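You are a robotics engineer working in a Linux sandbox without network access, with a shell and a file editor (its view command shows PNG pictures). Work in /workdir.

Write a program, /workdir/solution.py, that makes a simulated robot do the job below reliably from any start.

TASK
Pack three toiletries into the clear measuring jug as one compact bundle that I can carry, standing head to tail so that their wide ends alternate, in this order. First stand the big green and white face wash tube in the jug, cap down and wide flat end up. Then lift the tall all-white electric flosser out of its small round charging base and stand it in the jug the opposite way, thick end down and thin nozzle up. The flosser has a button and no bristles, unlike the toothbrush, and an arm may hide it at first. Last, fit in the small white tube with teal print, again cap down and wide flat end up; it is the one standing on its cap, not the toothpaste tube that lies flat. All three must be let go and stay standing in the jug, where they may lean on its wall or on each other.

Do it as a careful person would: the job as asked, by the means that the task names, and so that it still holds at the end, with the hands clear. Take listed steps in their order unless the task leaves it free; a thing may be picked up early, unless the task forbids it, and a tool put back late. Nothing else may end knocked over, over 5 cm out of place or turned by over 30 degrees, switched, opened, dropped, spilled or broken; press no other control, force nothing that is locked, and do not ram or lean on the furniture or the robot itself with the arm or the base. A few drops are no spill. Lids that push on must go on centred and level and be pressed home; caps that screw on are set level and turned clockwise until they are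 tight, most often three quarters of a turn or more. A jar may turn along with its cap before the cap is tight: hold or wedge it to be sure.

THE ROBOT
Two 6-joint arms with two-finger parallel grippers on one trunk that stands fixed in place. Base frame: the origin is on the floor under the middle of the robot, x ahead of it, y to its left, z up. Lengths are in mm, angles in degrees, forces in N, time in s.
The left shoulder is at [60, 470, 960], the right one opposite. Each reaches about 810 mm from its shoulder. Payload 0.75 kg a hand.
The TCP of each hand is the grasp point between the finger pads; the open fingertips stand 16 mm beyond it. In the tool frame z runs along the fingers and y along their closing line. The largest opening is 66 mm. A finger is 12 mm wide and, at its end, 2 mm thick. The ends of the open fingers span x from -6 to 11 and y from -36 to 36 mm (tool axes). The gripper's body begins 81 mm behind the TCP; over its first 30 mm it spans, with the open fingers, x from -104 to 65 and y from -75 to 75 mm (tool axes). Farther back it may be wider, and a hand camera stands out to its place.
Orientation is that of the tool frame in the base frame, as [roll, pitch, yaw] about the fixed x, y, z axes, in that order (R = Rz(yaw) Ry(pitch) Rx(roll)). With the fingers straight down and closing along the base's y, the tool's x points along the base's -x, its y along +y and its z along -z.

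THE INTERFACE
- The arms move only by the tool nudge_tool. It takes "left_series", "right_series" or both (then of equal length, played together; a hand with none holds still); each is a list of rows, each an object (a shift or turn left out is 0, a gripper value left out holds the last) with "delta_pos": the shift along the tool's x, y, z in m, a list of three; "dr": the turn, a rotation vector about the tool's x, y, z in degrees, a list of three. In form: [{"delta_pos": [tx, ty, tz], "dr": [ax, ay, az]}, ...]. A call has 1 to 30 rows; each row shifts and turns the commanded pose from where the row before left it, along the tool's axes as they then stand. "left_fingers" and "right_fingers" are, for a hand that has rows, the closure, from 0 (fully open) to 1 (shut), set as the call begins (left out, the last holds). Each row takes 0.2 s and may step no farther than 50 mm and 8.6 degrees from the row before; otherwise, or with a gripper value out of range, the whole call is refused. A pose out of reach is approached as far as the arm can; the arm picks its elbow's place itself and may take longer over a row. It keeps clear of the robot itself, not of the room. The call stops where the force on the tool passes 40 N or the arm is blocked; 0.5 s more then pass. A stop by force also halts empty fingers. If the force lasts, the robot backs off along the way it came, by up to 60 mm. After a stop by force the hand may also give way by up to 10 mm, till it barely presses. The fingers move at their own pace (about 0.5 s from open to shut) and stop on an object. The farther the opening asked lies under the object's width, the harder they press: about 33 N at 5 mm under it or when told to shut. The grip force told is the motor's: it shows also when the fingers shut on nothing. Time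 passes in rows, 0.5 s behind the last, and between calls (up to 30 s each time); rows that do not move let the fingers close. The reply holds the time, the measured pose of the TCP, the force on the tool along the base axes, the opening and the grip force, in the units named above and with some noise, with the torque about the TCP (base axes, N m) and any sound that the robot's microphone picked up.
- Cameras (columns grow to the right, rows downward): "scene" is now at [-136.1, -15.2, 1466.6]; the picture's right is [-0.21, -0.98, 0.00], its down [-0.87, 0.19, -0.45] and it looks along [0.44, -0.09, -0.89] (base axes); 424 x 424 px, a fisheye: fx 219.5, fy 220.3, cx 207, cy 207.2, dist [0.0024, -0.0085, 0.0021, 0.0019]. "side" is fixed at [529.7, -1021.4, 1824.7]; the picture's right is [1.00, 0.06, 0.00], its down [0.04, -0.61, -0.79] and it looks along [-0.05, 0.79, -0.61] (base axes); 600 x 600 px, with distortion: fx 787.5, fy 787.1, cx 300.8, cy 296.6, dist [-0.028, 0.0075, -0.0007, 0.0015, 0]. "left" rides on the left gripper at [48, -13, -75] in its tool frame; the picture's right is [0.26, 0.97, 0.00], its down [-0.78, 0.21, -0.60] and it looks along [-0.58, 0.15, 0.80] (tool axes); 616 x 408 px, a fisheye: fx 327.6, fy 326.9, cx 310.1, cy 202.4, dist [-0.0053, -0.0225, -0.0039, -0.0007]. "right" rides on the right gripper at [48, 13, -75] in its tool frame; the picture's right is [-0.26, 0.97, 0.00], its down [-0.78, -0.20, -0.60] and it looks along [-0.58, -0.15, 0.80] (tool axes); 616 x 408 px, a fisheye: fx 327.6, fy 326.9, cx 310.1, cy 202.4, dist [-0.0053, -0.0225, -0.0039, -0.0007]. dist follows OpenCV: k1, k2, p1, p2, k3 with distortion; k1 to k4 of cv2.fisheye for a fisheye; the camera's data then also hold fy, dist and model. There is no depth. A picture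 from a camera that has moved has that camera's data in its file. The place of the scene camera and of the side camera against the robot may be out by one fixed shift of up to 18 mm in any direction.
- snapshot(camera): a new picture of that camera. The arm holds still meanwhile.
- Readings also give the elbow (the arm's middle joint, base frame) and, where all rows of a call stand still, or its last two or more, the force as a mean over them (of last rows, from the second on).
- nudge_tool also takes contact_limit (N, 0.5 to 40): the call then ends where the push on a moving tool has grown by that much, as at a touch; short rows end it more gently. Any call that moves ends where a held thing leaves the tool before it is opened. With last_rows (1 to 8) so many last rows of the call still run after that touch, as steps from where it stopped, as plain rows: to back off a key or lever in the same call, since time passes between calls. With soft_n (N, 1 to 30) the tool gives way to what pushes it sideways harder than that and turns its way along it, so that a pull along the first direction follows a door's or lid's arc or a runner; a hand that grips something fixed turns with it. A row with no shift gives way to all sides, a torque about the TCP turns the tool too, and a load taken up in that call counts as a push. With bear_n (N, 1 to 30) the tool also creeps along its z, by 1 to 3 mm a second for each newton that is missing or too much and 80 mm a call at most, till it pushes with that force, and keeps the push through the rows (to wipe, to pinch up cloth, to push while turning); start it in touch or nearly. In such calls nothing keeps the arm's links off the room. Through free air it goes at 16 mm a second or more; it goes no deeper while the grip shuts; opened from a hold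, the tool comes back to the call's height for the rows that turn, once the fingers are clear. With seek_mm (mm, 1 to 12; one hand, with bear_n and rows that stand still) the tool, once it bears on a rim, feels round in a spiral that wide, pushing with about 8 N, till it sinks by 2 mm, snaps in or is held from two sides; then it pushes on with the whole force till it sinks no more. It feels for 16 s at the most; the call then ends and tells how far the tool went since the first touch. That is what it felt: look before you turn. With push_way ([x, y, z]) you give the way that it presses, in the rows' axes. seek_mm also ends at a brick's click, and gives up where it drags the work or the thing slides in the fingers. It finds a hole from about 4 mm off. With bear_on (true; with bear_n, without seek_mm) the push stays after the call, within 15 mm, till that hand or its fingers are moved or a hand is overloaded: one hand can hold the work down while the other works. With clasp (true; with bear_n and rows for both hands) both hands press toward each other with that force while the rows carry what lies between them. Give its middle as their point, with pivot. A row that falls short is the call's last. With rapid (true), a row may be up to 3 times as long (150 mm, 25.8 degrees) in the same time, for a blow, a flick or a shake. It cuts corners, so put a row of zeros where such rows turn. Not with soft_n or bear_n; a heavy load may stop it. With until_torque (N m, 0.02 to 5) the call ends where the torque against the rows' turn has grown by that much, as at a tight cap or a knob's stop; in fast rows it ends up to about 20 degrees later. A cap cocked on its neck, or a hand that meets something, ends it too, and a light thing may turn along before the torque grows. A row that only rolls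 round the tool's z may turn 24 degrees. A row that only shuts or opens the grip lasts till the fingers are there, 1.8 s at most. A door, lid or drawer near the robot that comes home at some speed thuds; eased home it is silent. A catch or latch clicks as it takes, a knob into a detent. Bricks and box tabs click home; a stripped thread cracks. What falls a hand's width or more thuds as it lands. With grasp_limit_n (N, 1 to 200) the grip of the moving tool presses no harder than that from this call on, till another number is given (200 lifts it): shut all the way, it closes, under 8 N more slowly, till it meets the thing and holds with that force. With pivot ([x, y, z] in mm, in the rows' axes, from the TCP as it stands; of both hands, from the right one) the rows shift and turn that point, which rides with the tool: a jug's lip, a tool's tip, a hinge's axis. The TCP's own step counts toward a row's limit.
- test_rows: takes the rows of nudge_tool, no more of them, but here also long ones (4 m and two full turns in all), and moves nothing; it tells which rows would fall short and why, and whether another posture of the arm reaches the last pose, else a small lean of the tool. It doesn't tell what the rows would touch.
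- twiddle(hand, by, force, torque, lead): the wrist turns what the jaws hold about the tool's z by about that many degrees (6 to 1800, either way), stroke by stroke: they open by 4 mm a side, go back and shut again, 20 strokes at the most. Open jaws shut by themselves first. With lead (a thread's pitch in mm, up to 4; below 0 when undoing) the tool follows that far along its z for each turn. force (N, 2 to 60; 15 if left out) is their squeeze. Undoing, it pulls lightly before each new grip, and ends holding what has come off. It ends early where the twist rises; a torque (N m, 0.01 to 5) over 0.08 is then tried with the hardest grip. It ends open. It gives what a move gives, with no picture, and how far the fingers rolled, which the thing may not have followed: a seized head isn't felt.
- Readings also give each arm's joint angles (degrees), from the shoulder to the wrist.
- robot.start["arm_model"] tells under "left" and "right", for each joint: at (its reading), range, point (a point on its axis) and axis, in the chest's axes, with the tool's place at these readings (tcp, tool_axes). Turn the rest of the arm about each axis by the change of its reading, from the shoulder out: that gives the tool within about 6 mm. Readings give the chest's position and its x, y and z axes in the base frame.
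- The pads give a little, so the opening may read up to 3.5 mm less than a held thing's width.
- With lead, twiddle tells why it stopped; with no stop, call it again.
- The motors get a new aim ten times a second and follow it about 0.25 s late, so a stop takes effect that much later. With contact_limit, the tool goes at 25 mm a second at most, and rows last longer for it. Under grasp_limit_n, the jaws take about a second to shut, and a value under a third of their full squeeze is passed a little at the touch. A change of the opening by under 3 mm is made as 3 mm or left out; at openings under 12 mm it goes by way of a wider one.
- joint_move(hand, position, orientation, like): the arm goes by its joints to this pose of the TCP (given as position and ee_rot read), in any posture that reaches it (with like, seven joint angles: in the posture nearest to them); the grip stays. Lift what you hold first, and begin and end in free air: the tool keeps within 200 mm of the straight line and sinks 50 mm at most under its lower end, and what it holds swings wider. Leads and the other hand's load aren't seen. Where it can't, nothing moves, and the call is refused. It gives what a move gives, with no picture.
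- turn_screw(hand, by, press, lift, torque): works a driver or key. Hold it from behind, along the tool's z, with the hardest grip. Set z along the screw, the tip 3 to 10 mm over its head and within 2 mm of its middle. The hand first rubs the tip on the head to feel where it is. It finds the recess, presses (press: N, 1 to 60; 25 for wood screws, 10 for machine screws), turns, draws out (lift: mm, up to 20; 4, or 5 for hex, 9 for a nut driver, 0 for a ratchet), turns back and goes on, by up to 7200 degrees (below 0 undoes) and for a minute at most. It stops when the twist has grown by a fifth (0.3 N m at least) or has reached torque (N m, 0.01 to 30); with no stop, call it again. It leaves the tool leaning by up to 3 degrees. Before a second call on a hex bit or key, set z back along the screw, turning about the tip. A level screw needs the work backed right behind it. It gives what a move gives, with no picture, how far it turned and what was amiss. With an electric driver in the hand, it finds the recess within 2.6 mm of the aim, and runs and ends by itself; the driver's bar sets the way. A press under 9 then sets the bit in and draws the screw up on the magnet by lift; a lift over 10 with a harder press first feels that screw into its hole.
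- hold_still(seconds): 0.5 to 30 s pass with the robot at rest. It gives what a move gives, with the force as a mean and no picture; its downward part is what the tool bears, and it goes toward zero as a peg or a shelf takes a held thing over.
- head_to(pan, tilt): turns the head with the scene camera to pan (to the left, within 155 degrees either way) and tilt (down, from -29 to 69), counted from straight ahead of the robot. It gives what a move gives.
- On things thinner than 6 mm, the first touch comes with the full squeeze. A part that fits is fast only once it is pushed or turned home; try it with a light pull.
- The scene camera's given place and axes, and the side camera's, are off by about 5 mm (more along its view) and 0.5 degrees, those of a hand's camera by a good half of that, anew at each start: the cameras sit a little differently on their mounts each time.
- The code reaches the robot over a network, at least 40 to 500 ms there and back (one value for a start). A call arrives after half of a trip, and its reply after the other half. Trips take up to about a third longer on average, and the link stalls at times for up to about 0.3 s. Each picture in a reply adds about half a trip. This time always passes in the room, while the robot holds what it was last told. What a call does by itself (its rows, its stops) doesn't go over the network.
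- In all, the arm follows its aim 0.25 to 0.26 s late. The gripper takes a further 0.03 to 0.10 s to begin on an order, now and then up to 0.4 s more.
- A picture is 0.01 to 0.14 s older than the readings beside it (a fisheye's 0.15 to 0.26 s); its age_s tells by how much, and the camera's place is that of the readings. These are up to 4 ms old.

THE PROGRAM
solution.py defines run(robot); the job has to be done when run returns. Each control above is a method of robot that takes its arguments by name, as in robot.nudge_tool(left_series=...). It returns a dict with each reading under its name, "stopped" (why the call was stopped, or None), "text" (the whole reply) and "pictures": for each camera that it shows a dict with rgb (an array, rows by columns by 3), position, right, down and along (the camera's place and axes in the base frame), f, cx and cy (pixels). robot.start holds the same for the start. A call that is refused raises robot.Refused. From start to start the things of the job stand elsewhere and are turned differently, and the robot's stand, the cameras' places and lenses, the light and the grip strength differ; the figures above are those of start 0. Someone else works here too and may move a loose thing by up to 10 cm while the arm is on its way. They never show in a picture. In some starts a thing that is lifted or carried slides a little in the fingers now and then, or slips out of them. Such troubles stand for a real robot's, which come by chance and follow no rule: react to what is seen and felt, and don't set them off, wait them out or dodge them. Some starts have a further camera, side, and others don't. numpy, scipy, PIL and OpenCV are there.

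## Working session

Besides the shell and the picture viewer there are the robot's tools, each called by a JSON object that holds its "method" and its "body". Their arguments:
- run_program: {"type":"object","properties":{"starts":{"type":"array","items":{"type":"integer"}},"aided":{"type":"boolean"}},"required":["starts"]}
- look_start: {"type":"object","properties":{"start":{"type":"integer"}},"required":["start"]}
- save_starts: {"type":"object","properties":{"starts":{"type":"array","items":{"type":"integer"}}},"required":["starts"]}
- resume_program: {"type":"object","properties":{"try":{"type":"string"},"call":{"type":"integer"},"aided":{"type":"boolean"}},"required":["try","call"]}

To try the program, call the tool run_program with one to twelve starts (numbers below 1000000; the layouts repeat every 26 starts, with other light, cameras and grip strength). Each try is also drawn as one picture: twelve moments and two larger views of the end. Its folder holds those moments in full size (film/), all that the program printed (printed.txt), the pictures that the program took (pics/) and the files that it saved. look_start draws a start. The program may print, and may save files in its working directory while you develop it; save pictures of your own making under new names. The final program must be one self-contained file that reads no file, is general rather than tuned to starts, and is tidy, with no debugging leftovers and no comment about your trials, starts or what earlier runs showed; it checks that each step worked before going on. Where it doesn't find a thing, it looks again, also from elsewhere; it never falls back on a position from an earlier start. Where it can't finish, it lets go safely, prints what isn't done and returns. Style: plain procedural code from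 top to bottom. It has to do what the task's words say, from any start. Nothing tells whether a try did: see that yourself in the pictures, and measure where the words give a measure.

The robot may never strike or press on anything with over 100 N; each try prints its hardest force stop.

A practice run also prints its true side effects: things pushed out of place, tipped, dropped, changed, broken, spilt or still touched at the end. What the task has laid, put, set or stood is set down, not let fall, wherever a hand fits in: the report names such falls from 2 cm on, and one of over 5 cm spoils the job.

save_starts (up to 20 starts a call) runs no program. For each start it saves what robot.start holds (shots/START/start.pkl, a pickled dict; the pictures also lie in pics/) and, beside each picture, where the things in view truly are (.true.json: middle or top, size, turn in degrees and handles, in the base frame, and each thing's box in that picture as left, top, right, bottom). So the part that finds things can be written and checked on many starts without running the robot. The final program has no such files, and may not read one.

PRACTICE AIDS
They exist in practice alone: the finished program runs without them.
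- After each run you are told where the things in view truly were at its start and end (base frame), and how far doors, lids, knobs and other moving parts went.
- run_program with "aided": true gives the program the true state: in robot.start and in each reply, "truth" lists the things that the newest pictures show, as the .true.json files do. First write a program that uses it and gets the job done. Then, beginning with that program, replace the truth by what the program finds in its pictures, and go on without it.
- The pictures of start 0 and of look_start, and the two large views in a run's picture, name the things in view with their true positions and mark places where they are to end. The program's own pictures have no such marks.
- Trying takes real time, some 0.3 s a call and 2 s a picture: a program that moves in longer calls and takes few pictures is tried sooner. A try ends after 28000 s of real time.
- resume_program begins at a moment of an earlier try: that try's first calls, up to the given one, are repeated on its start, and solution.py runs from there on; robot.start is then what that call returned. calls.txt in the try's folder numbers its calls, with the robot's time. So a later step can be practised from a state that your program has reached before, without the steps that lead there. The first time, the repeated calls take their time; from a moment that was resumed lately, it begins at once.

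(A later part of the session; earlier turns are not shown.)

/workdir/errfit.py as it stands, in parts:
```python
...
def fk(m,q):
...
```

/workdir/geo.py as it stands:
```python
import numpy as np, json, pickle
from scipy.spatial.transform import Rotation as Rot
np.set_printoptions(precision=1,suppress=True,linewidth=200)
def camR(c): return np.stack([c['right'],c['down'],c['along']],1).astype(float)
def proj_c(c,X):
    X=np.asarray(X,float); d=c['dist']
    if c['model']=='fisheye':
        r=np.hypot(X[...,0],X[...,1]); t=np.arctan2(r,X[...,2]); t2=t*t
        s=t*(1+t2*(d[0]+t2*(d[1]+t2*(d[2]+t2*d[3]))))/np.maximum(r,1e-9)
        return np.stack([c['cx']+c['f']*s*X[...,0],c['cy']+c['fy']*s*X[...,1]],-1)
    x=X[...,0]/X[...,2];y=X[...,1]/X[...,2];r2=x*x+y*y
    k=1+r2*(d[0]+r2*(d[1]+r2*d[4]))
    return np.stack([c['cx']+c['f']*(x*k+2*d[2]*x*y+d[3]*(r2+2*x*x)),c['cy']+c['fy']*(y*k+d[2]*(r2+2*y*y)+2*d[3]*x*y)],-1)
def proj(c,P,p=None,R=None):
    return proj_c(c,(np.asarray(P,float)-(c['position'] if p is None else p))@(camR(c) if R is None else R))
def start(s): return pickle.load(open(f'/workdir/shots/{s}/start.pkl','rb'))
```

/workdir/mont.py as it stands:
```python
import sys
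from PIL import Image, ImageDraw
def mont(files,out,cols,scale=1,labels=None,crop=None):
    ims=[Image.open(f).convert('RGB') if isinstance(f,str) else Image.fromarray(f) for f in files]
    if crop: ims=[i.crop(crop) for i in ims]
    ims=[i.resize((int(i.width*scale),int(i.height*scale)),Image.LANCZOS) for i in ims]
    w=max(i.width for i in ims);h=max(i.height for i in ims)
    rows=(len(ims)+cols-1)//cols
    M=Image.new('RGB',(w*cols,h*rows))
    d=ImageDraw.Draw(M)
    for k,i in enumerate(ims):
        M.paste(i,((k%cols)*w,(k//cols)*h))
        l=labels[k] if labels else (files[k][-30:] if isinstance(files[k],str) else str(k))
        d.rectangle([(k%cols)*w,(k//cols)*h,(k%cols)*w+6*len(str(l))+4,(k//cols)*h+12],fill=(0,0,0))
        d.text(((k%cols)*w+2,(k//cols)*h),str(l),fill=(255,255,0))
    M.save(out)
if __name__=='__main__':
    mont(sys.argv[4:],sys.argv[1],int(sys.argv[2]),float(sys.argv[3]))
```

{"method": "run_program", "body": {"starts": [1,3,6,9,16,22], "aided": true}}

```text
start 1: the program ran to its end; ended at 26 s after 24 calls; force stops 0; side effects: none; picture: runs/006_start1/film.png
truly, at the start (base frame, mm): face wash tube middle [423.0, 55.0, 970.0], turned -137.0 degrees; jug top [475.0, -133.0, 904.0], turned -76.0 degrees; power flosser middle [778.0, 316.0, 1036.0], turned -78.0 degrees; muscle gel tube middle [354.0, -123.0, 956.0], turned 62.0 degrees; measuring jug middle [478.0, -147.0, 972.0], turned -76.0 degrees; hairbrush middle [444.0, 172.0, 930.0], turned -7.0 degrees; white face cloth middle [479.0, 190.0, 907.0], its own corners [[336.0, 98.0, 905.0], [340.0, 102.0, 910.0], [639.0, 136.0, 908.0], [636.0, 139.0, 903.0]], 50% lying open; box clasp middle [602.0, -52.0, 944.0], turned to -0.0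 degrees (shut 0.0, open 80.0); mirror light knob middle [681.0, 192.0, 955.0], turned to 0.0 degrees (shut 0.0, open 90.0); bandage box middle [628.0, -220.0, 951.0], turned -90.0 degrees; lighted mirror head middle [727.0, 179.0, 1282.0], turned to 29.6 degrees (shut -10.0, open 32.0); wrapped bandage middle [633.0, -219.0, 944.0], its own corners [[591.0, -204.0, 902.0], [591.0, -234.0, 902.0], [662.0, -234.0, 996.0], [662.0, -204.0, 996.0]], 68% lying open; wrapped bandage middle [639.0, -221.0, 949.0], its own corners [[602.0, -206.0, 902.0], [602.0, -236.0, 902.0], [665.0, -236.0, 1004.0], [665.0, -206.0, 1004.0]], 60% lying open; wrapped bandage middle [645.0, -219.0, 954.0], its own corners [[614.0, -204.0, 902.0], [614.0, -234.0, 902.0], [667.0, -234.0, 1010.0], [667.0, -204.0, 1010.0]], 49% lying open; wrapped bandage middle [649.0, -221.0, 957.0], its own corners [[622.0, -206.0, 902.0], [622.0, -236.0, 902.0], [668.0, -236.0, 1014.0], [668.0, -206.0, 1014.0]], 45% lying open
truly, at the end (base frame, mm): face wash tube middle [423.0, 55.0, 970.0], turned -137.0 degrees; jug top [475.0, -133.0, 904.0], turned -76.0 degrees; power flosser middle [778.0, 316.0, 1036.0], turned -78.0 degrees; muscle gel tube middle [354.0, -123.0, 956.0], turned 62.0 degrees; flosser button middle [764.0, 313.0, 1039.0], slid to -0.0 (shut 0.0, open 2.0); soap pump middle [780.0, 442.0, 1095.0], slid to -0.0 (shut 0.0, open 12.0); white face cloth middle [479.0, 190.0, 907.0], its own corners [[336.0, 98.0, 905.0], [340.0, 102.0, 910.0], [639.0, 136.0, 908.0], [636.0, 139.0, 903.0]], 50% lying open; hairbrush middle [444.0, 172.0, 930.0], turned -7.0 degrees; mirror light knob middle [681.0, 192.0, 955.0], turned to 0.0 degrees (shut 0.0, open 90.0); toothpaste tube middle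 [721.0, 420.0, 912.0], turned 88.0 degrees; hand soap bottle middle [782.0, 442.0, 982.0], turned -70.0 degrees; corner tap lever middle [751.0, 538.0, 1010.0], turned to -0.0 degrees (shut 0.0, open 24.0); toothpaste cap middle [723.0, 480.0, 912.0], turned 88.0 degrees; lighted make-up mirror middle [727.0, 179.0, 1096.0], turned -96.0 degrees; lighted mirror head middle [727.0, 179.0, 1282.0], turned to 29.6 degrees (shut -10.0, open 32.0); flosser base middle [778.0, 316.0, 912.0], turned -90.0 degrees
truly, parts that move: box clasp turns from 0 (shut) to 80 (open) degrees: -0 at the start, -0 to -0 on the way, -0 at the end; mirror light knob turns from 0 (shut) to 90 (open) degrees: 0 at the start, 0 to 0 on the way, 0 at the end; lighted mirror head turns from -10 (shut) to 32 (open) degrees: 29.6 at the start, 29.6 to 29.6 on the way, 29.6 at the end; white mirror head turns from -15 (shut) to 35 (open) degrees: 17.1 at the start, 17.1 to 17.1 on the way, 17.1 at the end; flosser button slides from 0 (shut) to 2 (open) mm: -0 at the start, -0 to -0 on the way, -0 at the end; main tap lever turns from 0 (shut) to 24 (open) degrees: -0 at the start, -0 to -0 on the way, -0 at the end; soap pump slides from 0 (shut) to 12 (open) mm: -0 at the start, -0 to -0 on the way, -0 at the end; corner tap lever turns from 0 (shut) to 24 (open) degrees: -0 at the start, -0 to -0 on the way, -0 at the end

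start 3: the program ran to its end; ended at 25 s after 24 calls; force stops 0; side effects: none; picture: runs/006_start3/film.png
truly, at the start (base frame, mm): face wash tube middle [386.0, 174.0, 970.0], turned 178.0 degrees; jug top [437.0, 22.0, 904.0], turned -170.0 degrees; power flosser middle [778.0, 466.0, 1036.0], turned -78.0 degrees; muscle gel tube middle [312.0, -162.0, 956.0], turned -47.0 degrees; hairbrush middle [444.0, 322.0, 930.0], turned -7.0 degrees; white face cloth middle [479.0, 341.0, 907.0], its own corners [[336.0, 248.0, 905.0], [340.0, 252.0, 910.0], [639.0, 286.0, 908.0], [636.0, 289.0, 903.0]], 50% lying open; measuring jug middle [423.0, 19.0, 972.0], turned -170.0 degrees; box clasp middle [602.0, 98.0, 944.0], turned to -0.0 degrees (shut 0.0, open 80.0); mirror light knob middle [681.0, 342.0, 955.0], turned to 0.0 degrees (shut 0.0, open 90.0); lighted mirror head middle [727.0, 329.0, 1282.0], turned to 29.6 degrees (shut -10.0, open 32.0)
truly, at the end (base frame, mm): face wash tube middle [386.0, 174.0, 970.0], turned 178.0 degrees; jug top [437.0, 22.0, 904.0], turned -170.0 degrees; power flosser middle [778.0, 466.0, 1036.0], turned -78.0 degrees; muscle gel tube middle [312.0, -162.0, 956.0], turned -47.0 degrees; flosser button middle [764.0, 463.0, 1039.0], slid to -0.0 (shut 0.0, open 2.0); white face cloth middle [479.0, 341.0, 907.0], its own corners [[336.0, 248.0, 905.0], [340.0, 252.0, 910.0], [639.0, 286.0, 908.0], [636.0, 289.0, 903.0]], 50% lying open; hairbrush middle [444.0, 322.0, 930.0], turned -7.0 degrees; soap pump middle [780.0, 593.0, 1095.0], slid to -0.0 (shut 0.0, open 12.0); mirror light knob middle [681.0, 342.0, 955.0], turned to 0.0 degrees (shut 0.0, open 90.0); toothpaste tube middle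 [721.0, 571.0, 912.0], turned 88.0 degrees; hand soap bottle middle [782.0, 592.0, 982.0], turned -70.0 degrees; corner tap lever middle [751.0, 688.0, 1010.0], turned to -0.0 degrees (shut 0.0, open 24.0); lighted make-up mirror middle [727.0, 329.0, 1096.0], turned -95.0 degrees; toothpaste cap middle [723.0, 631.0, 912.0], turned 88.0 degrees; lighted mirror head middle [727.0, 329.0, 1282.0], turned to 29.6 degrees (shut -10.0, open 32.0); flosser base middle [778.0, 466.0, 912.0], turned -90.0 degrees
truly, parts that move: box clasp turns from 0 (shut) to 80 (open) degrees: -0 at the start, -0 to -0 on the way, -0 at the end; mirror light knob turns from 0 (shut) to 90 (open) degrees: 0 at the start, 0 to 0 on the way, 0 at the end; lighted mirror head turns from -10 (shut) to 32 (open) degrees: 29.6 at the start, 29.6 to 29.6 on the way, 29.6 at the end; jewelry box lid turns from 0 (shut) to 92 (open) degrees: -0 at the start, -0 to -0 on the way, -0 at the end; main tap lever turns from 0 (shut) to 24 (open) degrees: -0 at the start, -0 to -0 on the way, -0 at the end; flosser button slides from 0 (shut) to 2 (open) mm: -0 at the start, -0 to -0 on the way, -0 at the end; soap pump slides from 0 (shut) to 12 (open) mm: -0 at the start, -0 to -0 on the way, -0 at the end; corner tap lever turns from 0 (shut) to 24 (open) degrees: -0 at the start, -0 to -0 on the way, -0 at the end

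start 6: the program ran to its end; ended at 30 s after 24 calls; force stops 0; side effects: none; picture: runs/006_start6/film.png
truly, at the start (base frame, mm): face wash tube middle [372.0, -10.0, 970.0], turned -48.0 degrees; jug top [302.0, -209.0, 904.0], turned 86.0 degrees; power flosser middle [728.0, 266.0, 1036.0], turned -78.0 degrees; muscle gel tube middle [434.0, -266.0, 956.0], turned 93.0 degrees; measuring jug middle [303.0, -194.0, 972.0], turned 86.0 degrees; box clasp middle [552.0, -102.0, 944.0], turned to -0.0 degrees (shut 0.0, open 80.0); bandage box middle [578.0, -270.0, 951.0], turned -90.0 degrees; wrapped bandage middle [583.0, -269.0, 944.0], its own corners [[541.0, -254.0, 902.0], [541.0, -284.0, 902.0], [612.0, -284.0, 996.0], [612.0, -254.0, 996.0]], 68% lying open; wrapped bandage middle [589.0, -271.0, 949.0], its own corners [[552.0, -256.0, 902.0], [552.0, -286.0, 902.0], [615.0, -286.0, 1004.0], [615.0, -256.0, 1004.0]], 60% lying open; wrapped bandage middle [595.0, -269.0, 954.0], its own corners [[564.0, -254.0, 902.0], [564.0, -284.0, 902.0], [617.0, -284.0, 1010.0], [617.0, -254.0, 1010.0]], 49% lying open; wrapped bandage middle [599.0, -271.0, 957.0], its own corners [[572.0, -256.0, 902.0], [572.0, -286.0, 902.0], [618.0, -286.0, 1014.0], [618.0, -256.0, 1014.0]], 45% lying open; tub lid middle [657.0, -154.0, 1038.0], turned -72.0 degrees; body butter tub middle [657.0, -154.0, 1012.0], turned -72.0 degrees; jewelry box lid middle [634.0, -101.0, 973.0], turned to -0.0 degrees (shut 0.0, open 92.0); hairbrush middle [394.0, 122.0, 930.0], turned -7.0 degrees; jewelry box middle [631.0, -101.0, 925.0], turned -89.0 degrees
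truly, at the end (base frame, mm): face wash tube middle [372.0, -10.0, 970.0], turned -48.0 degrees; jug top [302.0, -209.0, 904.0], turned 86.0 degrees; power flosser middle [728.0, 266.0, 1036.0], turned -78.0 degrees; muscle gel tube middle [434.0, -266.0, 956.0], turned 93.0 degrees; flosser button middle [714.0, 263.0, 1039.0], slid to -0.0 (shut 0.0, open 2.0); soap pump middle [730.0, 392.0, 1095.0], slid to -0.0 (shut 0.0, open 12.0); white face cloth middle [429.0, 140.0, 907.0], its own corners [[286.0, 48.0, 905.0], [290.0, 52.0, 910.0], [589.0, 86.0, 908.0], [586.0, 89.0, 903.0]], 50% lying open; hairbrush middle [394.0, 122.0, 930.0], turned -7.0 degrees; mirror light knob middle [631.0, 142.0, 955.0], turned to 0.0 degrees (shut 0.0, open 90.0); toothpaste tube middle [671.0, 370.0, 912.0], turned 88.0 degrees; hand soap bottle middle [732.0, 392.0, 982.0], turned -70.0 degrees; corner tap lever middle [701.0, 488.0, 1010.0], turned to -0.0 degrees (shut 0.0, open 24.0); toothpaste cap middle [673.0, 431.0, 912.0], turned 88.0 degrees; lighted make-up mirror middle [677.0, 129.0, 1096.0], turned -96.0 degrees; lighted mirror head middle [677.0, 129.0, 1282.0], turned to 29.6 degrees (shut -10.0, open 32.0); flosser base middle [728.0, 266.0, 912.0], turned -90.0 degrees
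truly, parts that move: box clasp turns from 0 (shut) to 80 (open) degrees: -0 at the start, -0 to -0 on the way, -0 at the end; jewelry box lid turns from 0 (shut) to 92 (open) degrees: -0 at the start, -0 to -0 on the way, -0 at the end; mirror light knob turns from 0 (shut) to 90 (open) degrees: 0 at the start, 0 to 0 on the way, 0 at the end; white mirror head turns from -15 (shut) to 35 (open) degrees: 17.1 at the start, 17.1 to 17.1 on the way, 17.1 at the end; flosser button slides from 0 (shut) to 2 (open) mm: -0 at the start, -0 to -0 on the way, -0 at the end; lighted mirror head turns from -10 (shut) to 32 (open) degrees: 29.6 at the start, 29.6 to 29.6 on the way, 29.6 at the end; soap pump slides from 0 (shut) to 12 (open) mm: -0 at the start, -0 to -0 on the way, -0 at the end; corner tap lever turns from 0 (shut) to 24 (open) degrees: -0 at the start, -0 to -0 on the way, -0 at the end

start 9: the program ran to its end; ended at 24 s after 24 calls; force stops 0; side effects: none; picture: runs/006_start9/film.png
truly, at the start (base frame, mm): face wash tube middle [380.0, 130.0, 970.0], turned -90.0 degrees; jug top [478.0, 36.0, 904.0], turned 87.0 degrees; power flosser middle [778.0, 416.0, 1036.0], turned -78.0 degrees; muscle gel tube middle [341.0, -190.0, 956.0], turned -37.0 degrees; hairbrush middle [444.0, 272.0, 930.0], turned -7.0 degrees; white face cloth middle [479.0, 291.0, 907.0], its own corners [[336.0, 198.0, 905.0], [340.0, 202.0, 910.0], [639.0, 236.0, 908.0], [636.0, 239.0, 903.0]], 50% lying open; measuring jug middle [479.0, 51.0, 972.0], turned 87.0 degrees
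truly, at the end (base frame, mm): face wash tube middle [380.0, 130.0, 970.0], turned -90.0 degrees; jug top [478.0, 36.0, 904.0], turned 87.0 degrees; power flosser middle [778.0, 416.0, 1036.0], turned -78.0 degrees; muscle gel tube middle [341.0, -190.0, 956.0], turned -37.0 degrees; flosser button middle [764.0, 413.0, 1039.0], slid to -0.0 (shut 0.0, open 2.0); white face cloth middle [479.0, 291.0, 907.0], its own corners [[336.0, 198.0, 905.0], [340.0, 202.0, 910.0], [639.0, 236.0, 908.0], [636.0, 239.0, 903.0]], 50% lying open; hairbrush middle [444.0, 272.0, 930.0], turned -7.0 degrees; soap pump middle [780.0, 543.0, 1095.0], slid to -0.0 (shut 0.0, open 12.0); mirror light knob middle [681.0, 292.0, 955.0], turned to 0.0 degrees (shut 0.0, open 90.0); toothpaste tube middle [721.0, 521.0, 912.0], turned 88.0 degrees; hand soap bottle middle [782.0, 542.0, 982.0], turned -70.0 degrees; lighted make-up mirror middle [727.0, 279.0, 1096.0], turned -95.0 degrees; corner tap lever middle [751.0, 638.0, 1010.0], turned to -0.0 degrees (shut 0.0, open 24.0); toothpaste cap middle [723.0, 581.0, 912.0], turned 88.0 degrees; lighted mirror head middle [727.0, 279.0, 1282.0], turned to 29.6 degrees (shut -10.0, open 32.0); flosser base middle [778.0, 416.0, 912.0], turned -90.0 degrees
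truly, parts that move: box clasp turns from 0 (shut) to 80 (open) degrees: -0 at the start, -0 to -0 on the way, -0 at the end; mirror light knob turns from 0 (shut) to 90 (open) degrees: 0 at the start, 0 to 0 on the way, 0 at the end; lighted mirror head turns from -10 (shut) to 32 (open) degrees: 29.6 at the start, 29.6 to 29.6 on the way, 29.6 at the end; main tap lever turns from 0 (shut) to 24 (open) degrees: -0 at the start, -0 to -0 on the way, -0 at the end; flosser button slides from 0 (shut) to 2 (open) mm: -0 at the start, -0 to -0 on the way, -0 at the end; soap pump slides from 0 (shut) to 12 (open) mm: -0 at the start, -0 to -0 on the way, -0 at the end; corner tap lever turns from 0 (shut) to 24 (open) degrees: -0 at the start, -0 to -0 on the way, -0 at the end

start 16: the program ran to its end; ended at 22 s after 24 calls; force stops 0; side effects: none; picture: runs/006_start16/film.png
truly, at the start (base frame, mm): face wash tube middle [336.0, -54.0, 970.0], turned 121.0 degrees; jug top [455.0, -85.0, 904.0], turned 79.0 degrees; power flosser middle [728.0, 266.0, 1036.0], turned -78.0 degrees; muscle gel tube middle [301.0, -127.0, 956.0], turned -112.0 degrees; measuring jug middle [458.0, -71.0, 972.0], turned 79.0 degrees; hairbrush middle [394.0, 122.0, 930.0], turned -7.0 degrees; white face cloth middle [429.0, 141.0, 907.0], its own corners [[286.0, 48.0, 905.0], [290.0, 52.0, 910.0], [589.0, 86.0, 908.0], [586.0, 89.0, 903.0]], 50% lying open; box clasp middle [552.0, -102.0, 944.0], turned to -0.0 degrees (shut 0.0, open 80.0); bandage box middle [578.0, -270.0, 951.0], turned -90.0 degrees; tub lid middle [657.0, -154.0, 1038.0], turned -72.0 degrees; wrapped bandage middle [583.0, -269.0, 944.0], its own corners [[541.0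, -254.0, 902.0], [541.0, -284.0, 902.0], [612.0, -284.0, 996.0], [612.0, -254.0, 996.0]], 68% lying open; wrapped bandage middle [589.0, -271.0, 949.0], its own corners [[552.0, -256.0, 902.0], [552.0, -286.0, 902.0], [615.0, -286.0, 1004.0], [615.0, -256.0, 1004.0]], 60% lying open; wrapped bandage middle [595.0, -269.0, 954.0], its own corners [[564.0, -254.0, 902.0], [564.0, -284.0, 902.0], [617.0, -284.0, 1010.0], [617.0, -254.0, 1010.0]], 49% lying open; jewelry box lid middle [634.0, -101.0, 973.0], turned to -0.0 degrees (shut 0.0, open 92.0); wrapped bandage middle [599.0, -271.0, 957.0], its own corners [[572.0, -256.0, 902.0], [572.0, -286.0, 902.0], [618.0, -286.0, 1014.0], [618.0, -256.0, 1014.0]], 45% lying open; wrapped bandage middle [602.0, -269.0, 958.0], its own corners [[579.0, -254.0, 902.0], [579.0, -284.0, 902.0], [619.0, -284.0, 1017.0], [619.0, -254.0, 1017.0]], 42% lying open
truly, at the end (base frame, mm): face wash tube middle [336.0, -54.0, 970.0], turned 121.0 degrees; jug top [455.0, -85.0, 904.0], turned 79.0 degrees; power flosser middle [728.0, 266.0, 1036.0], turned -78.0 degrees; muscle gel tube middle [301.0, -127.0, 956.0], turned -112.0 degrees; flosser button middle [714.0, 263.0, 1039.0], slid to -0.0 (shut 0.0, open 2.0); hairbrush middle [394.0, 122.0, 930.0], turned -7.0 degrees; white face cloth middle [429.0, 141.0, 907.0], its own corners [[286.0, 48.0, 905.0], [290.0, 52.0, 910.0], [589.0, 86.0, 908.0], [586.0, 89.0, 903.0]], 50% lying open; soap pump middle [730.0, 393.0, 1095.0], slid to -0.0 (shut 0.0, open 12.0); mirror light knob middle [631.0, 142.0, 955.0], turned to 0.0 degrees (shut 0.0, open 90.0); toothpaste tube middle [671.0, 371.0, 912.0], turned 88.0 degrees; lighted mirror head middle [677.0, 129.0, 1282.0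], turned to 29.6 degrees (shut -10.0, open 32.0); lighted make-up mirror middle [677.0, 129.0, 1096.0], turned -95.0 degrees; hand soap bottle middle [732.0, 392.0, 982.0], turned -70.0 degrees; corner tap lever middle [701.0, 488.0, 1010.0], turned to -0.0 degrees (shut 0.0, open 24.0); toothpaste cap middle [673.0, 431.0, 912.0], turned 88.0 degrees; flosser base middle [728.0, 266.0, 912.0], turned -90.0 degrees
truly, parts that move: box clasp turns from 0 (shut) to 80 (open) degrees: -0 at the start, -0 to -0 on the way, -0 at the end; jewelry box lid turns from 0 (shut) to 92 (open) degrees: -0 at the start, -0 to -0 on the way, -0 at the end; mirror light knob turns from 0 (shut) to 90 (open) degrees: 0 at the start, 0 to 0 on the way, 0 at the end; white mirror head turns from -15 (shut) to 35 (open) degrees: 17.1 at the start, 17.1 to 17.1 on the way, 17.1 at the end; flosser button slides from 0 (shut) to 2 (open) mm: -0 at the start, -0 to -0 on the way, -0 at the end; soap pump slides from 0 (shut) to 12 (open) mm: -0 at the start, -0 to -0 on the way, -0 at the end; corner tap lever turns from 0 (shut) to 24 (open) degrees: -0 at the start, -0 to -0 on the way, -0 at the end; lighted mirror head turns from -10 (shut) to 32 (open) degrees: 29.6 at the start, 29.6 to 29.6 on the way, 29.6 at the end

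start 22: the program ran to its end; ended at 31 s after 24 calls; force stops 0; side effects: none; picture: runs/006_start22/film.png
truly, at the start (base frame, mm): face wash tube middle [378.0, 13.0, 970.0], turned -141.0 degrees; jug top [512.0, -45.0, 904.0], turned 102.0 degrees; power flosser middle [778.0, 316.0, 1036.0], turned -78.0 degrees; muscle gel tube middle [523.0, -175.0, 956.0], turned -137.0 degrees; measuring jug middle [509.0, -31.0, 972.0], turned 102.0 degrees; hairbrush middle [444.0, 172.0, 930.0], turned -7.0 degrees; white face cloth middle [479.0, 190.0, 907.0], its own corners [[336.0, 98.0, 905.0], [340.0, 102.0, 910.0], [639.0, 136.0, 908.0], [636.0, 139.0, 903.0]], 50% lying open; box clasp middle [602.0, -52.0, 944.0], turned to -0.0 degrees (shut 0.0, open 80.0); bandage box middle [628.0, -220.0, 951.0], turned -90.0 degrees; wrapped bandage middle [633.0, -219.0, 944.0], its own corners [[591.0, -204.0, 902.0], [591.0, -234.0, 902.0], [662.0, -234.0, 996.0], [662.0, -204.0, 996.0]], 68% lying open; wrapped bandage middle [639.0, -221.0, 949.0], its own corners [[602.0, -206.0, 902.0], [602.0, -236.0, 902.0], [665.0, -236.0, 1004.0], [665.0, -206.0, 1004.0]], 60% lying open; wrapped bandage middle [645.0, -219.0, 954.0], its own corners [[614.0, -204.0, 902.0], [614.0, -234.0, 902.0], [667.0, -234.0, 1010.0], [667.0, -204.0, 1010.0]], 49% lying open; wrapped bandage middle [649.0, -221.0, 957.0], its own corners [[622.0, -206.0, 902.0], [622.0, -236.0, 902.0], [668.0, -236.0, 1014.0], [668.0, -206.0, 1014.0]], 45% lying open
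truly, at the end (base frame, mm): face wash tube middle [378.0, 13.0, 970.0], turned -141.0 degrees; jug top [512.0, -45.0, 904.0], turned 102.0 degrees; power flosser middle [778.0, 316.0, 1036.0], turned -78.0 degrees; muscle gel tube middle [523.0, -175.0, 956.0], turned -137.0 degrees; flosser button middle [764.0, 313.0, 1039.0], slid to -0.0 (shut 0.0, open 2.0); soap pump middle [780.0, 442.0, 1095.0], slid to -0.0 (shut 0.0, open 12.0); white face cloth middle [479.0, 190.0, 907.0], its own corners [[336.0, 98.0, 905.0], [340.0, 102.0, 910.0], [639.0, 136.0, 908.0], [636.0, 139.0, 903.0]], 50% lying open; hairbrush middle [444.0, 172.0, 930.0], turned -7.0 degrees; mirror light knob middle [681.0, 192.0, 955.0], turned to 0.0 degrees (shut 0.0, open 90.0); toothpaste tube middle [721.0, 420.0, 912.0], turned 88.0 degrees; hand soap bottle middle [782.0, 442.0, 982.0], turned -70.0 degrees; corner tap lever middle [751.0, 538.0, 1010.0], turned to -0.0 degrees (shut 0.0, open 24.0); toothpaste cap middle [723.0, 480.0, 912.0], turned 88.0 degrees; lighted make-up mirror middle [727.0, 179.0, 1096.0], turned -96.0 degrees; lighted mirror head middle [727.0, 179.0, 1282.0], turned to 29.6 degrees (shut -10.0, open 32.0); flosser base middle [778.0, 316.0, 912.0], turned -90.0 degrees
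truly, parts that move: box clasp turns from 0 (shut) to 80 (open) degrees: -0 at the start, -0 to -0 on the way, -0 at the end; mirror light knob turns from 0 (shut) to 90 (open) degrees: 0 at the start, 0 to 0 on the way, 0 at the end; lighted mirror head turns from -10 (shut) to 32 (open) degrees: 29.6 at the start, 29.6 to 29.6 on the way, 29.6 at the end; white mirror head turns from -15 (shut) to 35 (open) degrees: 17.1 at the start, 17.1 to 17.1 on the way, 17.1 at the end; flosser button slides from 0 (shut) to 2 (open) mm: -0 at the start, -0 to -0 on the way, -0 at the end; main tap lever turns from 0 (shut) to 24 (open) degrees: -0 at the start, -0 to -0 on the way, -0 at the end; soap pump slides from 0 (shut) to 12 (open) mm: -0 at the start, -0 to -0 on the way, -0 at the end; corner tap lever turns from 0 (shut) to 24 (open) degrees: -0 at the start, -0 to -0 on the way, -0 at the end
```

```bash
cd /workdir
python3 - <<'E'
from geo import *
from mont import mont
am,L=pickle.load(open('runs/006_start9/log.pkl','rb'))
ims=[s['pictures'][h]['rgb'][::-1,::-1] for h,r,s in L if h=='left'][:4]+[s['pictures'][h]['rgb'][::-1,::-1] for h,r,s in L if h=='right'][:4]
am,L=pickle.load(open('runs/006_start16/log.pkl','rb'))
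ims+=[s['pictures'][h]['rgb'][::-1,::-1] for h,r,s in L if h=='left'][:4]+[s['pictures'][h]['rgb'][::-1,::-1] for h,r,s in L if h=='right'][:4]
mont([np.ascontiguousarray(i) for i in ims],'v/a.png',4,0.75)
E
```

```text
(no output)
```

View /workdir/v/a.png

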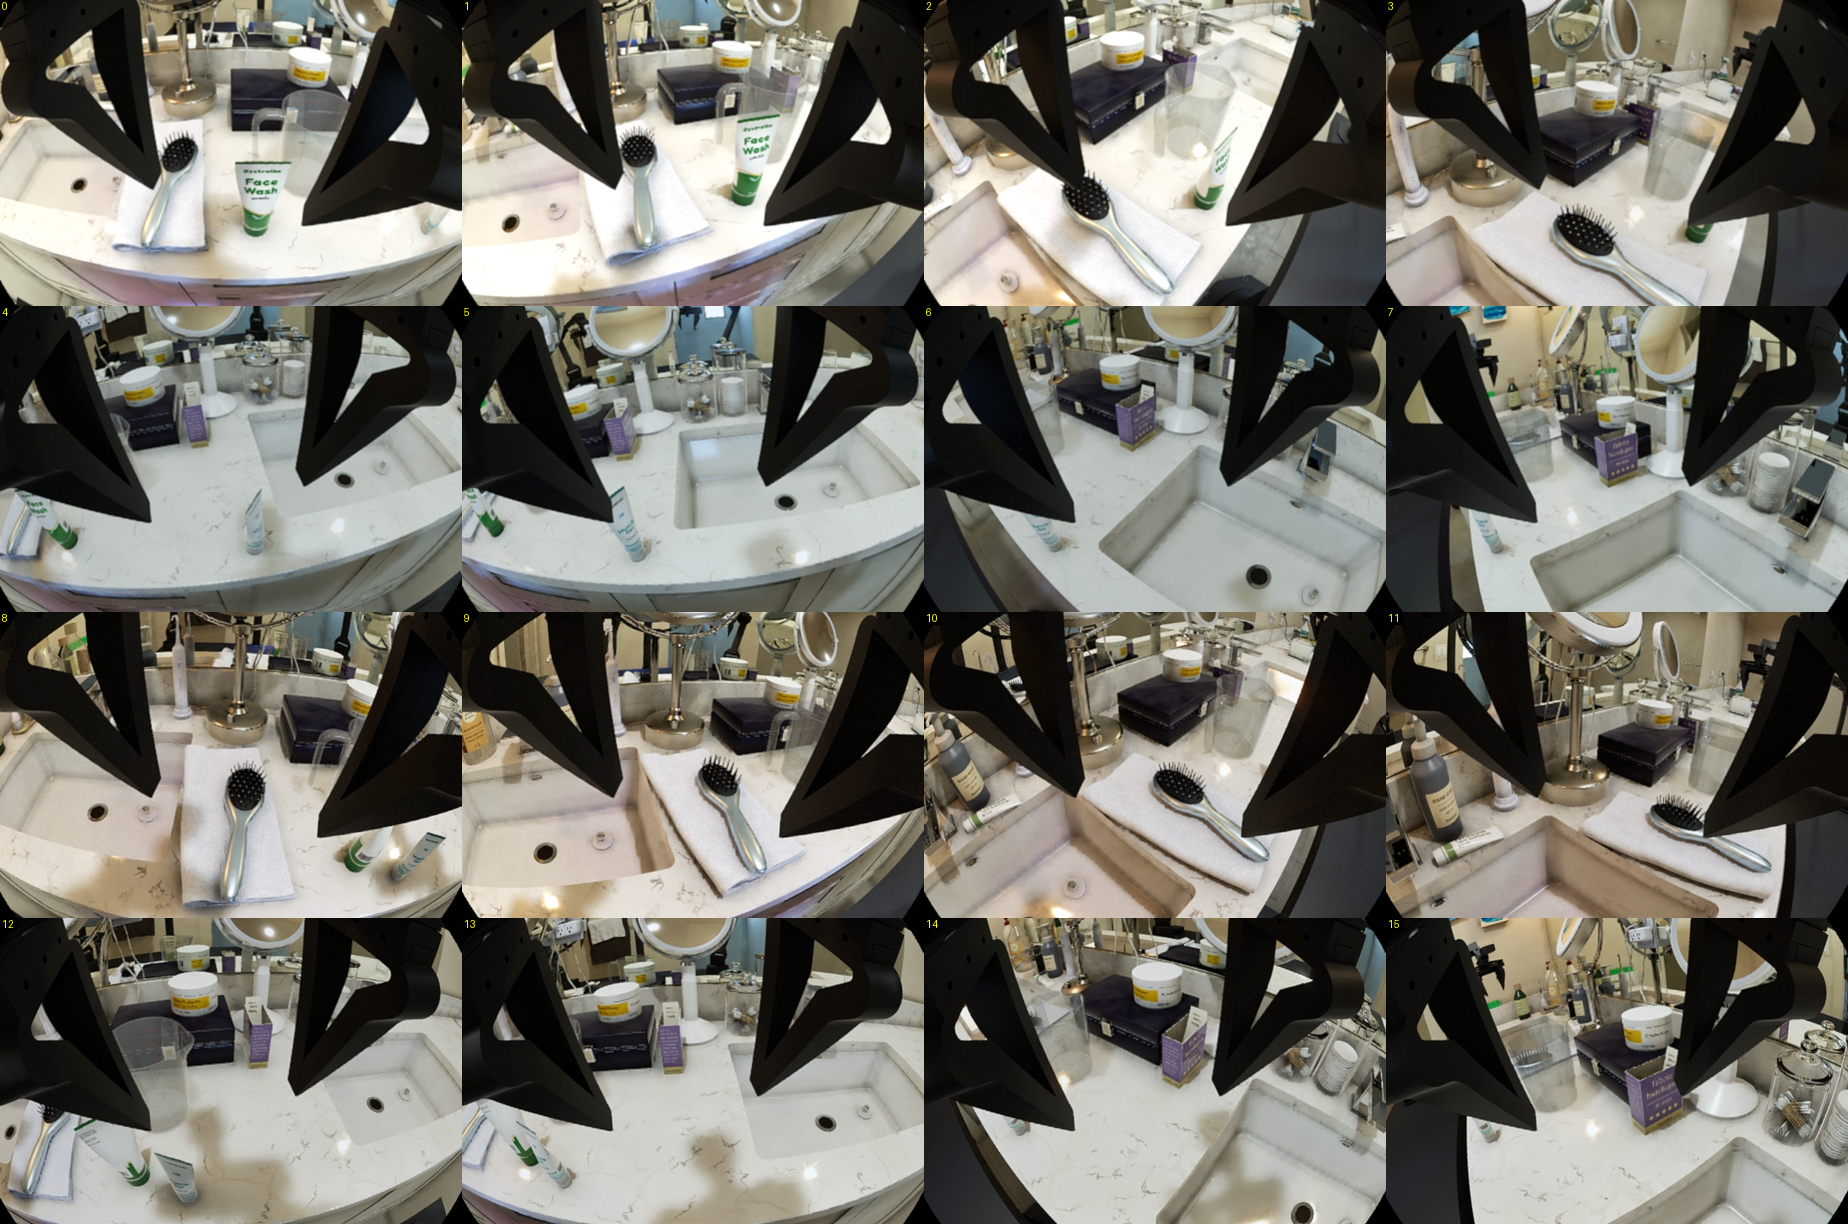

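```bash
cd /workdir; cat > cal1.py <<'E'
from geo import *
from errfit import fk
from scipy.optimize import least_squares
import cv2, itertools, time
def rays(c,uv):
    x=(uv[:,0]-c['cx'])/c['f'];y=(uv[:,1]-c['cy'])/c['fy'];r=np.hypot(x,y);t=r.copy();d=c['dist']
    for _ in range(8):
        t2=t*t;t=r/(1+t2*(d[0]+t2*(d[1]+t2*(d[2]+t2*d[3]))))
    s=np.sin(t)/np.maximum(r,1e-9)
    return np.stack([x*s,y*s,np.cos(t)],1)
J=[0,1,3,4,5,6]
def load(s,run='006'):
    am,L=pickle.load(open(f'runs/{run}_start{s}/log.pkl','rb')); V=[]
    for h,r,sn in L:
        c=sn['pictures'][h]; v=dict(c,name=h,truth=sn['truth'])
        if r:
            v['tcp']=np.array(r[h+'_position']); v['Rt']=Rot.from_euler('xyz',r[h+'_ee_rot'],degrees=True).as_matrix()
            _,_,ax,pt=fk(am[h],r[h+'_joint angles']); v['ax']=ax[J];v['pt']=pt[J]
        V.append(v)
    return V
def campose(v,x):
    w=np.radians(x[:6])[:,None]*v['ax']; wt=v['Rt']@np.radians(x[6:9])
    p=v['position']+np.cross(w,v['position']-v['pt']).sum(0)+np.cross(wt,v['position']-v['tcp'])+v['Rt']@x[9:12]
    return p,Rot.from_rotvec(w.sum(0)+wt).as_matrix()@camR(v)
def feats(V):
    sift=cv2.SIFT_create(contrastThreshold=0.015)
    for h in('left','right'):
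        W=[v for v in V if v['name']==h]
        mx=np.max([v['rgb'].max(2) for v in W],0)
        free=cv2.erode((mx>75).astype(np.uint8),np.ones((9,9)))
        for v in W:
            g=cv2.cvtColor(v['rgb'],cv2.COLOR_RGB2GRAY)
            k,d=sift.detectAndCompute(g,free)
            v['uv']=np.array([a.pt for a in k]);v['des']=np.sqrt(d/d.sum(1,keepdims=True));v['ray']=rays(v,v['uv'])
def matches(V):
    M=[];bf=cv2.BFMatcher()
    for i,j in itertools.combinations(range(len(V)),2):
        a,b=V[i],V[j]
        if 'des' not in a or 'des' not in b: continue
        m=np.array([(p.queryIdx,p.trainIdx) for p,q in bf.knnMatch(a['des'],b['des'],k=2) if p.distance<0.8*q.distance])
        if len(m)<8: continue
        keep=np.linalg.norm(a['uv'][m[:,0]]-b['uv'][m[:,1]],axis=1)>4
        M.append((i,j,a['ray'][m[keep,0]],b['ray'][m[keep,1]]))
    return M
def resid(V,M,x,dev=None):
    P={}
    for k,v in enumerate(V):
        if v['name'] in('left','right'):
            p,R=campose(v,x[:12] if v['name']=='left' else x[12:24])
            if dev is not None: p=p+dev[k,:3];R=Rot.from_rotvec(dev[k,3:],degrees=True).as_matrix()@R
            P[k]=p,R
    o=[]
    for i,j,a,b in M:
        A=a@P[i][1].T;B=b@P[j][1].T;t=P[j][0]-P[i][0];t/=np.linalg.norm(t)
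        n1=np.cross(t,A);n2=np.cross(t,B)
        o.append((n1*B).sum(1)/np.sqrt((n1*n1).sum(1)+(n2*n2).sum(1))*327)
    return o
if __name__=='__main__':
  for s in (1,3,6,9,16,22):
    t0=time.time();V=load(s);feats(V);M=matches(V)
    sig=np.tile(np.r_[[.7]*6,[3]*3,[4]*3],2);x=np.zeros(24)
    for sc in (15,5,1.5,.6):
        r=least_squares(lambda x:np.r_[np.concatenate(resid(V,M,x)),0*x]/1+np.r_[np.zeros(sum(len(m[2]) for m in M)),x/sig*1.0],x,loss='cauchy',f_scale=sc,max_nfev=15);x=r.x
    o=resid(V,M,x);e=np.concatenate(o)
    cross=sum((abs(a)<1).sum() for a,m in zip(o,M) if V[m[0]]['name']!=V[m[1]]['name'])
    print(s,'n',len(e),'inl',(abs(e)<1).sum(),'cross',cross,'med',round(np.median(abs(e[abs(e)<3])),2),round(time.time()-t0,1));print('  L',x[:12],'\n  R',x[12:])
    for k in (0,1):
        p,R=campose(V[k],x[12*k:12*k+12]);print('   ',V[k]['name'],p-V[k]['position'],Rot.from_matrix(R@camR(V[k]).T).as_rotvec(degrees=True))
E
python3 cal1.py
```

```text
1 n 3660 inl 712 cross 35 med 0.4 9.5
  L [-1.  -0.2 -0.5  4.3  2.2 -0.  -0.3 -0.3  3.6  0.5  0.9  1.8] 
  R [-0.4 -0.  -0.1  3.4 -0.3 -0.  -0.1 -0.  -0.8 -0.4  1.7 -1. ]
    left [-5.7  7.   3.3] [ 0.3  3.9 -3.6]
    right [-4.1  3.3  3. ] [1.8 2.7 1.4]
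3 n 3450 inl 653 cross 44 med 0.43 9.2
  L [-0.3  0.3 -0.3  0.2  0.4  0.   0.1  0.5 -1.2  1.6  0.2 -0.8] 
  R [-1.2 -0.3  0.   3.3 -0.6  0.  -0.1 -0.1  0.8 -0.4 -1.5  7.1]
    left [ 0.3 -0.3  1.1] [0.1 1.  1.5]
    right [ 1.5 -0.7 -3.9] [ 2.5  2.3 -0.9]
6 n 3472 inl 672 cross 32 med 0.48 9.1
  L [ 3.8  0.1  0.1 -1.   1.2 -0.  -0.2  0.3  3.6 -0.2 -2.9  0.3] 
  R [ 2.7  4.9 -6.5 -3.1  5.5  0.   7.5 -1.8  4.3 21.1 53.6 14.9]
    left [-20.   -5.9  -1.4] [ 2.5 -0.1 -6.8]
    right [-32.8  79.  -20.1] [-10.9  -3.7  -4.4]
9 n 3557 inl 722 cross 67 med 0.35 7.6
  L [-0.8 -0.1  0.5 -1.2  2.8  0.1 -0.1 -0.1 -1.2 -0.1 -0.5 -5.1] 
  R [ 1.7  0.   0.1 -0.3 -3.7  0.1  0.3 -0.2  2.5  1.3 -1.3 -1.8]
    left [2.5 7.3 3. ] [3.1 0.4 2.9]
    right [-5.2 11.5 -0.2] [ 3.1 -2.3 -0.5]
16 n 3787 inl 930 cross 61 med 0.33 8.8
  L [ 1.7  0.4 -0.7 -2.2 -1.4 -0.  -0.1  0.1 -1.7 -1.   3.4  8. ] 
  R [ 0.6 -0.2 -0.  -2.5  1.6  0.   0.1  0.1  2.4  5.4 -2.3 -4.1]
    left [ 0.3 -5.6 -7.4] [-0.7 -2.5  0.5]
    right [-6.1 -5.4  3.5] [-2.  -1.3 -2.8]
22 n 3705 inl 856 cross 51 med 0.34 8.9
  L [-1.7  0.2 -0.9  3.5  3.4 -0.  -0.2  0.2  0.1  0.3  0.5  3.5] 
  R [ 1.9  0.4 -0.5 -3.1 -1.  -0.1 -0.3  0.1 -1.  -4.4 -2.3  1.2]
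    left [0.4 6.6 2. ] [1.1 4.4 1. ]
    right [ 3.   2.8 -2.3] [-0.5 -2.9  2.2]
```

```bash
cd /workdir; cat > cal2.py <<'E'
from cal1 import *
def fingermask(V,h):
    W=[cv2.GaussianBlur(v['rgb'].max(2),(0,0),1) for v in V if v['name']==h]
    return np.max(W,0)
for s in (1,9,16,22):
    V=load(s);feats(V);M=matches(V)
    if s==1:
        cv2.imwrite('v/a.png',np.hstack([fingermask(V,'left'),fingermask(V,'right')]))
    def inl(x,dev=None): 
        o=resid(V,M,x,dev);e=np.concatenate(o);return o,(abs(e)<1).sum(),round(np.median(abs(e[abs(e)<3])),2)
    sig=np.tile(np.r_[[.01]*6,[3]*3,[4]*3],2);x=np.zeros(24)
    def solve(f,x,scs,prior):
        for sc in scs:
            for it in range(4):
                e=f(x);Jm=np.stack([(f(x+1e-3*d)-e)/1e-3 for d in np.eye(len(x))],1)
                w=1/(1+(e/sc)**2)**2/max(sc,1)**2
                x=x-np.linalg.solve(Jm.T@(Jm*w[:,None])+np.diag(1/prior**2),Jm.T@(w*e)+x/prior**2)
        return x
    f=lambda x:np.concatenate(resid(V,M,x))
    x=solve(f,x,(20,8,3,1.5),sig); print(s,'tool only',inl(x)[1:],x[6:12],x[18:])
    sig2=np.tile(np.r_[[.7]*3,[2]*3,[3]*3,[4]*3],2)
    x2=solve(f,x,(5,3,1.5),sig2); print(s,'joints',inl(x2)[1:],x2[:12],x2[12:])
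    n=len(V)
    d=solve(lambda d:np.concatenate(resid(V,M,x2,d.reshape(n,6))),np.zeros(n*6),(3,1.5),np.tile([1,1,1,1,1,1.],n)).reshape(n,6)
    print(s,'free',inl(x2,d)[1:])
    if s in (1,9):
      for h in ('left','right'):
        for k,v in enumerate(V):
            if v['name']==h:
                p,R=campose(v,x2[:12] if h=='left' else x2[12:]);R=Rot.from_rotvec(d[k,3:],degrees=True).as_matrix()@R
                w=Rot.from_matrix(R@camR(v).T).as_rotvec(degrees=True)
                print('   ',h,'base',w,'tool',v['Rt'].T@w,'dp tool',v['Rt'].T@(p+d[k,:3]-v['position']),d[k])
E
python3 cal2.py
```

```text
1 tool only (np.int64(164), np.float64(1.21)) [-2.2  1.5  1.5 -5.   2.6  0.8] [ 2.1 -0.5  4.   5.8  1.1  1.1]
1 joints (np.int64(715), np.float64(0.41)) [-1.2 -0.2 -0.4  4.3  2.1 -1.1 -0.3 -0.3  2.5  0.   1.1  1.4] [-0.4  0.1 -0.1  3.2 -0.  -0.1 -0.3  0.1 -0.3 -1.   0.5 -2.3]
1 free (np.int64(739), np.float64(0.37))
    left base [ 0.4  4.  -2.8] tool [1.1 3.9 2.7] dp tool [ 5.4  6.4 -4.5] [ 0.1  0.2 -0.   0.2  0.1  0.6]
    left base [-0.2  3.3 -2.5] tool [2.7 2.6 1.8] dp tool [ 5.9 -0.  -3.6] [ 0.2 -0.4 -0.2  0.  -0.   0.2]
    left base [-2.7  2.2 -3.9] tool [ 3.8 -1.6  3.2] dp tool [ 3.  -1.9 -2. ] [ 0.   0.1  0.   0.1  0.1 -0. ]
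    left base [-3.7 -0.7 -3.5] tool [ 2.2 -3.7  2.8] dp tool [-1.8 -1.9 -2.3] [-0.3  0.3  0.2  0.   0.  -0.1]
    left base [-2.1  1.  -3.7] tool [3.6 0.6 2.4] dp tool [ 4.3 -2.2 -3.6] [-0.1  0.3  0.1  0.  -0.  -0.1]
    left base [-1.2  1.9 -1.5] tool [2.1 1.7 0.2] dp tool [ 2.5  2.2 -3.6] [ 0.  -0.   0.3  0.1  0.1 -0. ]
    left base [-1.7 -0.1 -1.8] tool [ 2.3 -0.8  0.2] dp tool [-1.   1.6 -4. ] [ 0.  -0.4  0.2  0.2  0.1 -0. ]
    left base [-0.5  0.9 -0.1] tool [ 0.4  0.7 -0.6] dp tool [ 0.   7.3 -2. ] [-0.1 -0.1 -0.5  0.3 -0.1 -0.1]
    right base [1.9 2.9 1.1] tool [-2.5  2.5 -0.7] dp tool [ 1.9  2.7 -4.6] [ 0.4 -0.1 -0.2  0.2  0.1  0.1]
    right base [2.3 2.6 0.8] tool [-3.   2.   0.1] dp tool [ 2.1  5.  -4.6] [-0.2  0.1 -0.2  0.3  0.   0.1]
    right base [3.1 0.8 1.1] tool [-2.6 -2.1 -0.7] dp tool [-4.9  2.9 -2.1] [0.1 0.1 0.5 0.1 0.  0.1]
    right base [ 3.1 -0.7  0.4] tool [-0.3 -3.2 -0.3] dp tool [-5.9 -0.5 -1.2] [-0.  -0.1  0.1  0.1 -0.  -0.2]
    right base [ 3.3 -0.2  1.2] tool [-3.4 -0.7 -0.7] dp tool [-2.4  4.5 -2.8] [-0.2 -0.  -0.2  0.1 -0.  -0.1]
9 tool only (np.int64(303), np.float64(1.06)) [-1.   1.7 -3.   6.9  7.8 11.3] [ 0.1 -0.9  3.5 -2.9  7.2 -0.9]
9 joints (np.int64(714), np.float64(0.42)) [-1.  -0.4  0.6 -1.2  2.7  0.4 -0.1 -0.2 -0.9 -0.3 -0.5 -5. ] [ 1.3  0.6  0.1 -0.5 -3.7  1.1  0.1  0.3  1.8 -2.2 -2.2 -2.4]
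9 free (np.int64(743), np.float64(0.33))
    left base [3.  0.1 3. ] tool [-3.4  0.8 -2.4] dp tool [-1.1  9.2 -4.2] [-0.1 -0.1 -0.1  0.1 -0.1 -0.1]
    left base [2.7 0.6 2.8] tool [-2.6  2.1 -2.1] dp tool [ 5.1  7.4 -5.4] [ 0.4  0.1  0.5 -0.  -0.  -0. ]
    left base [2.2 1.9 2.2] tool [ 0.4  2.8 -2.3] dp tool [10.9 -1.3 -7.5] [-0.1 -0.1 -0.2  0.  -0.1 -0.2]
    left base [0.9 2.9 0.9] tool [ 1.7  1.8 -1.9] dp tool [10.  -6.5 -8.8] [-0.1 -0.1 -0.5 -0.2 -0.2 -0.3]
    left base [0.8 2.7 2.3] tool [-1.3  2.8 -2. ] dp tool [ 8.4  3.3 -7.2] [-0.  -0.2  0.5 -0.1  0.  -0.2]
    left base [0.1 2.7 1.4] tool [-0.7  2.7 -1.4] dp tool [ 9.3  5.3 -8.9] [-0.1  0.2 -0.1 -0.3 -0.1 -0.2]
    left base [-0.5  2.7  0.2] tool [ 0.9  2.2 -1.3] dp tool [  9.4   0.8 -11.4] [ 0.2 -0.3 -0.3 -0.2 -0.1 -0.2]
    left base [-0.5  2.2 -0.6] tool [ 1.   2.  -0.7] dp tool [  6.2   4.2 -11.2] [ 0.   0.4  0.3 -0.2 -0.1 -0.3]
    right base [ 2.7 -1.6 -1.1] tool [-2.1 -2.   1.5] dp tool [-3.9 12.2  2.6] [-0.2 -0.1 -0.3  0.  -0.1  0.1]
    right base [ 2.8 -1.6 -0.8] tool [-2.  -2.3  1.5] dp tool [-8.   9.4  1.8] [-0.1  0.1 -0.1  0.1 -0.   0.1]
    right base [ 0.5 -2.4 -2.1] tool [ 2.  -1.8  1.8] dp tool [-14.2  -3.4   4.3] [ 0.1 -0.1  0.   0.1 -0.1  0. ]
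    right base [-0.7 -1.1 -3.1] tool [2.6 0.4 2.2] dp tool [-8.3 -8.9  5.8] [-0.   0.1 -0.1 -0.  -0.1 -0. ]
    right base [-0.2 -2.5 -1.7] tool [ 0.9 -2.5  1.6] dp tool [-14.5   1.5   3.4] [ 0.2  0.1  0.3 -0.1 -0.   0.2]
16 tool only (np.int64(294), np.float64(1.18)) [ 0.4 -0.2 -1.3  5.3 -2.4  0.7] [ 0.5  0.8 -2.3 -1.7  2.8 -0.3]
16 joints (np.int64(909), np.float64(0.4)) [ 1.2  0.4 -0.8 -2.2 -1.3  0.3 -0.1  0.2 -1.5 -1.6  3.3  6.7] [-0.5 -0.6  0.1 -2.1  1.1  0.5  0.5 -0.1  1.2  7.2  0.3 -0.4]
16 free (np.int64(932), np.float64(0.31))
22 tool only (np.int64(233), np.float64(1.07)) [ 0.5  2.   1.1 -7.4  4.9  8.6] [-0.9 -2.5 -5.2 -4.1  0.7  3.3]
22 joints (np.int64(854), np.float64(0.35)) [-1.7  0.1 -0.7  3.5  3.3  0.  -0.2  0.2  0.1  0.   0.8  3.2] [ 1.8  0.3 -0.4 -3.1 -1.  -0.4 -0.3  0.1 -0.8 -3.6 -2.1  1.2]
22 free (np.int64(880), np.float64(0.32))
```

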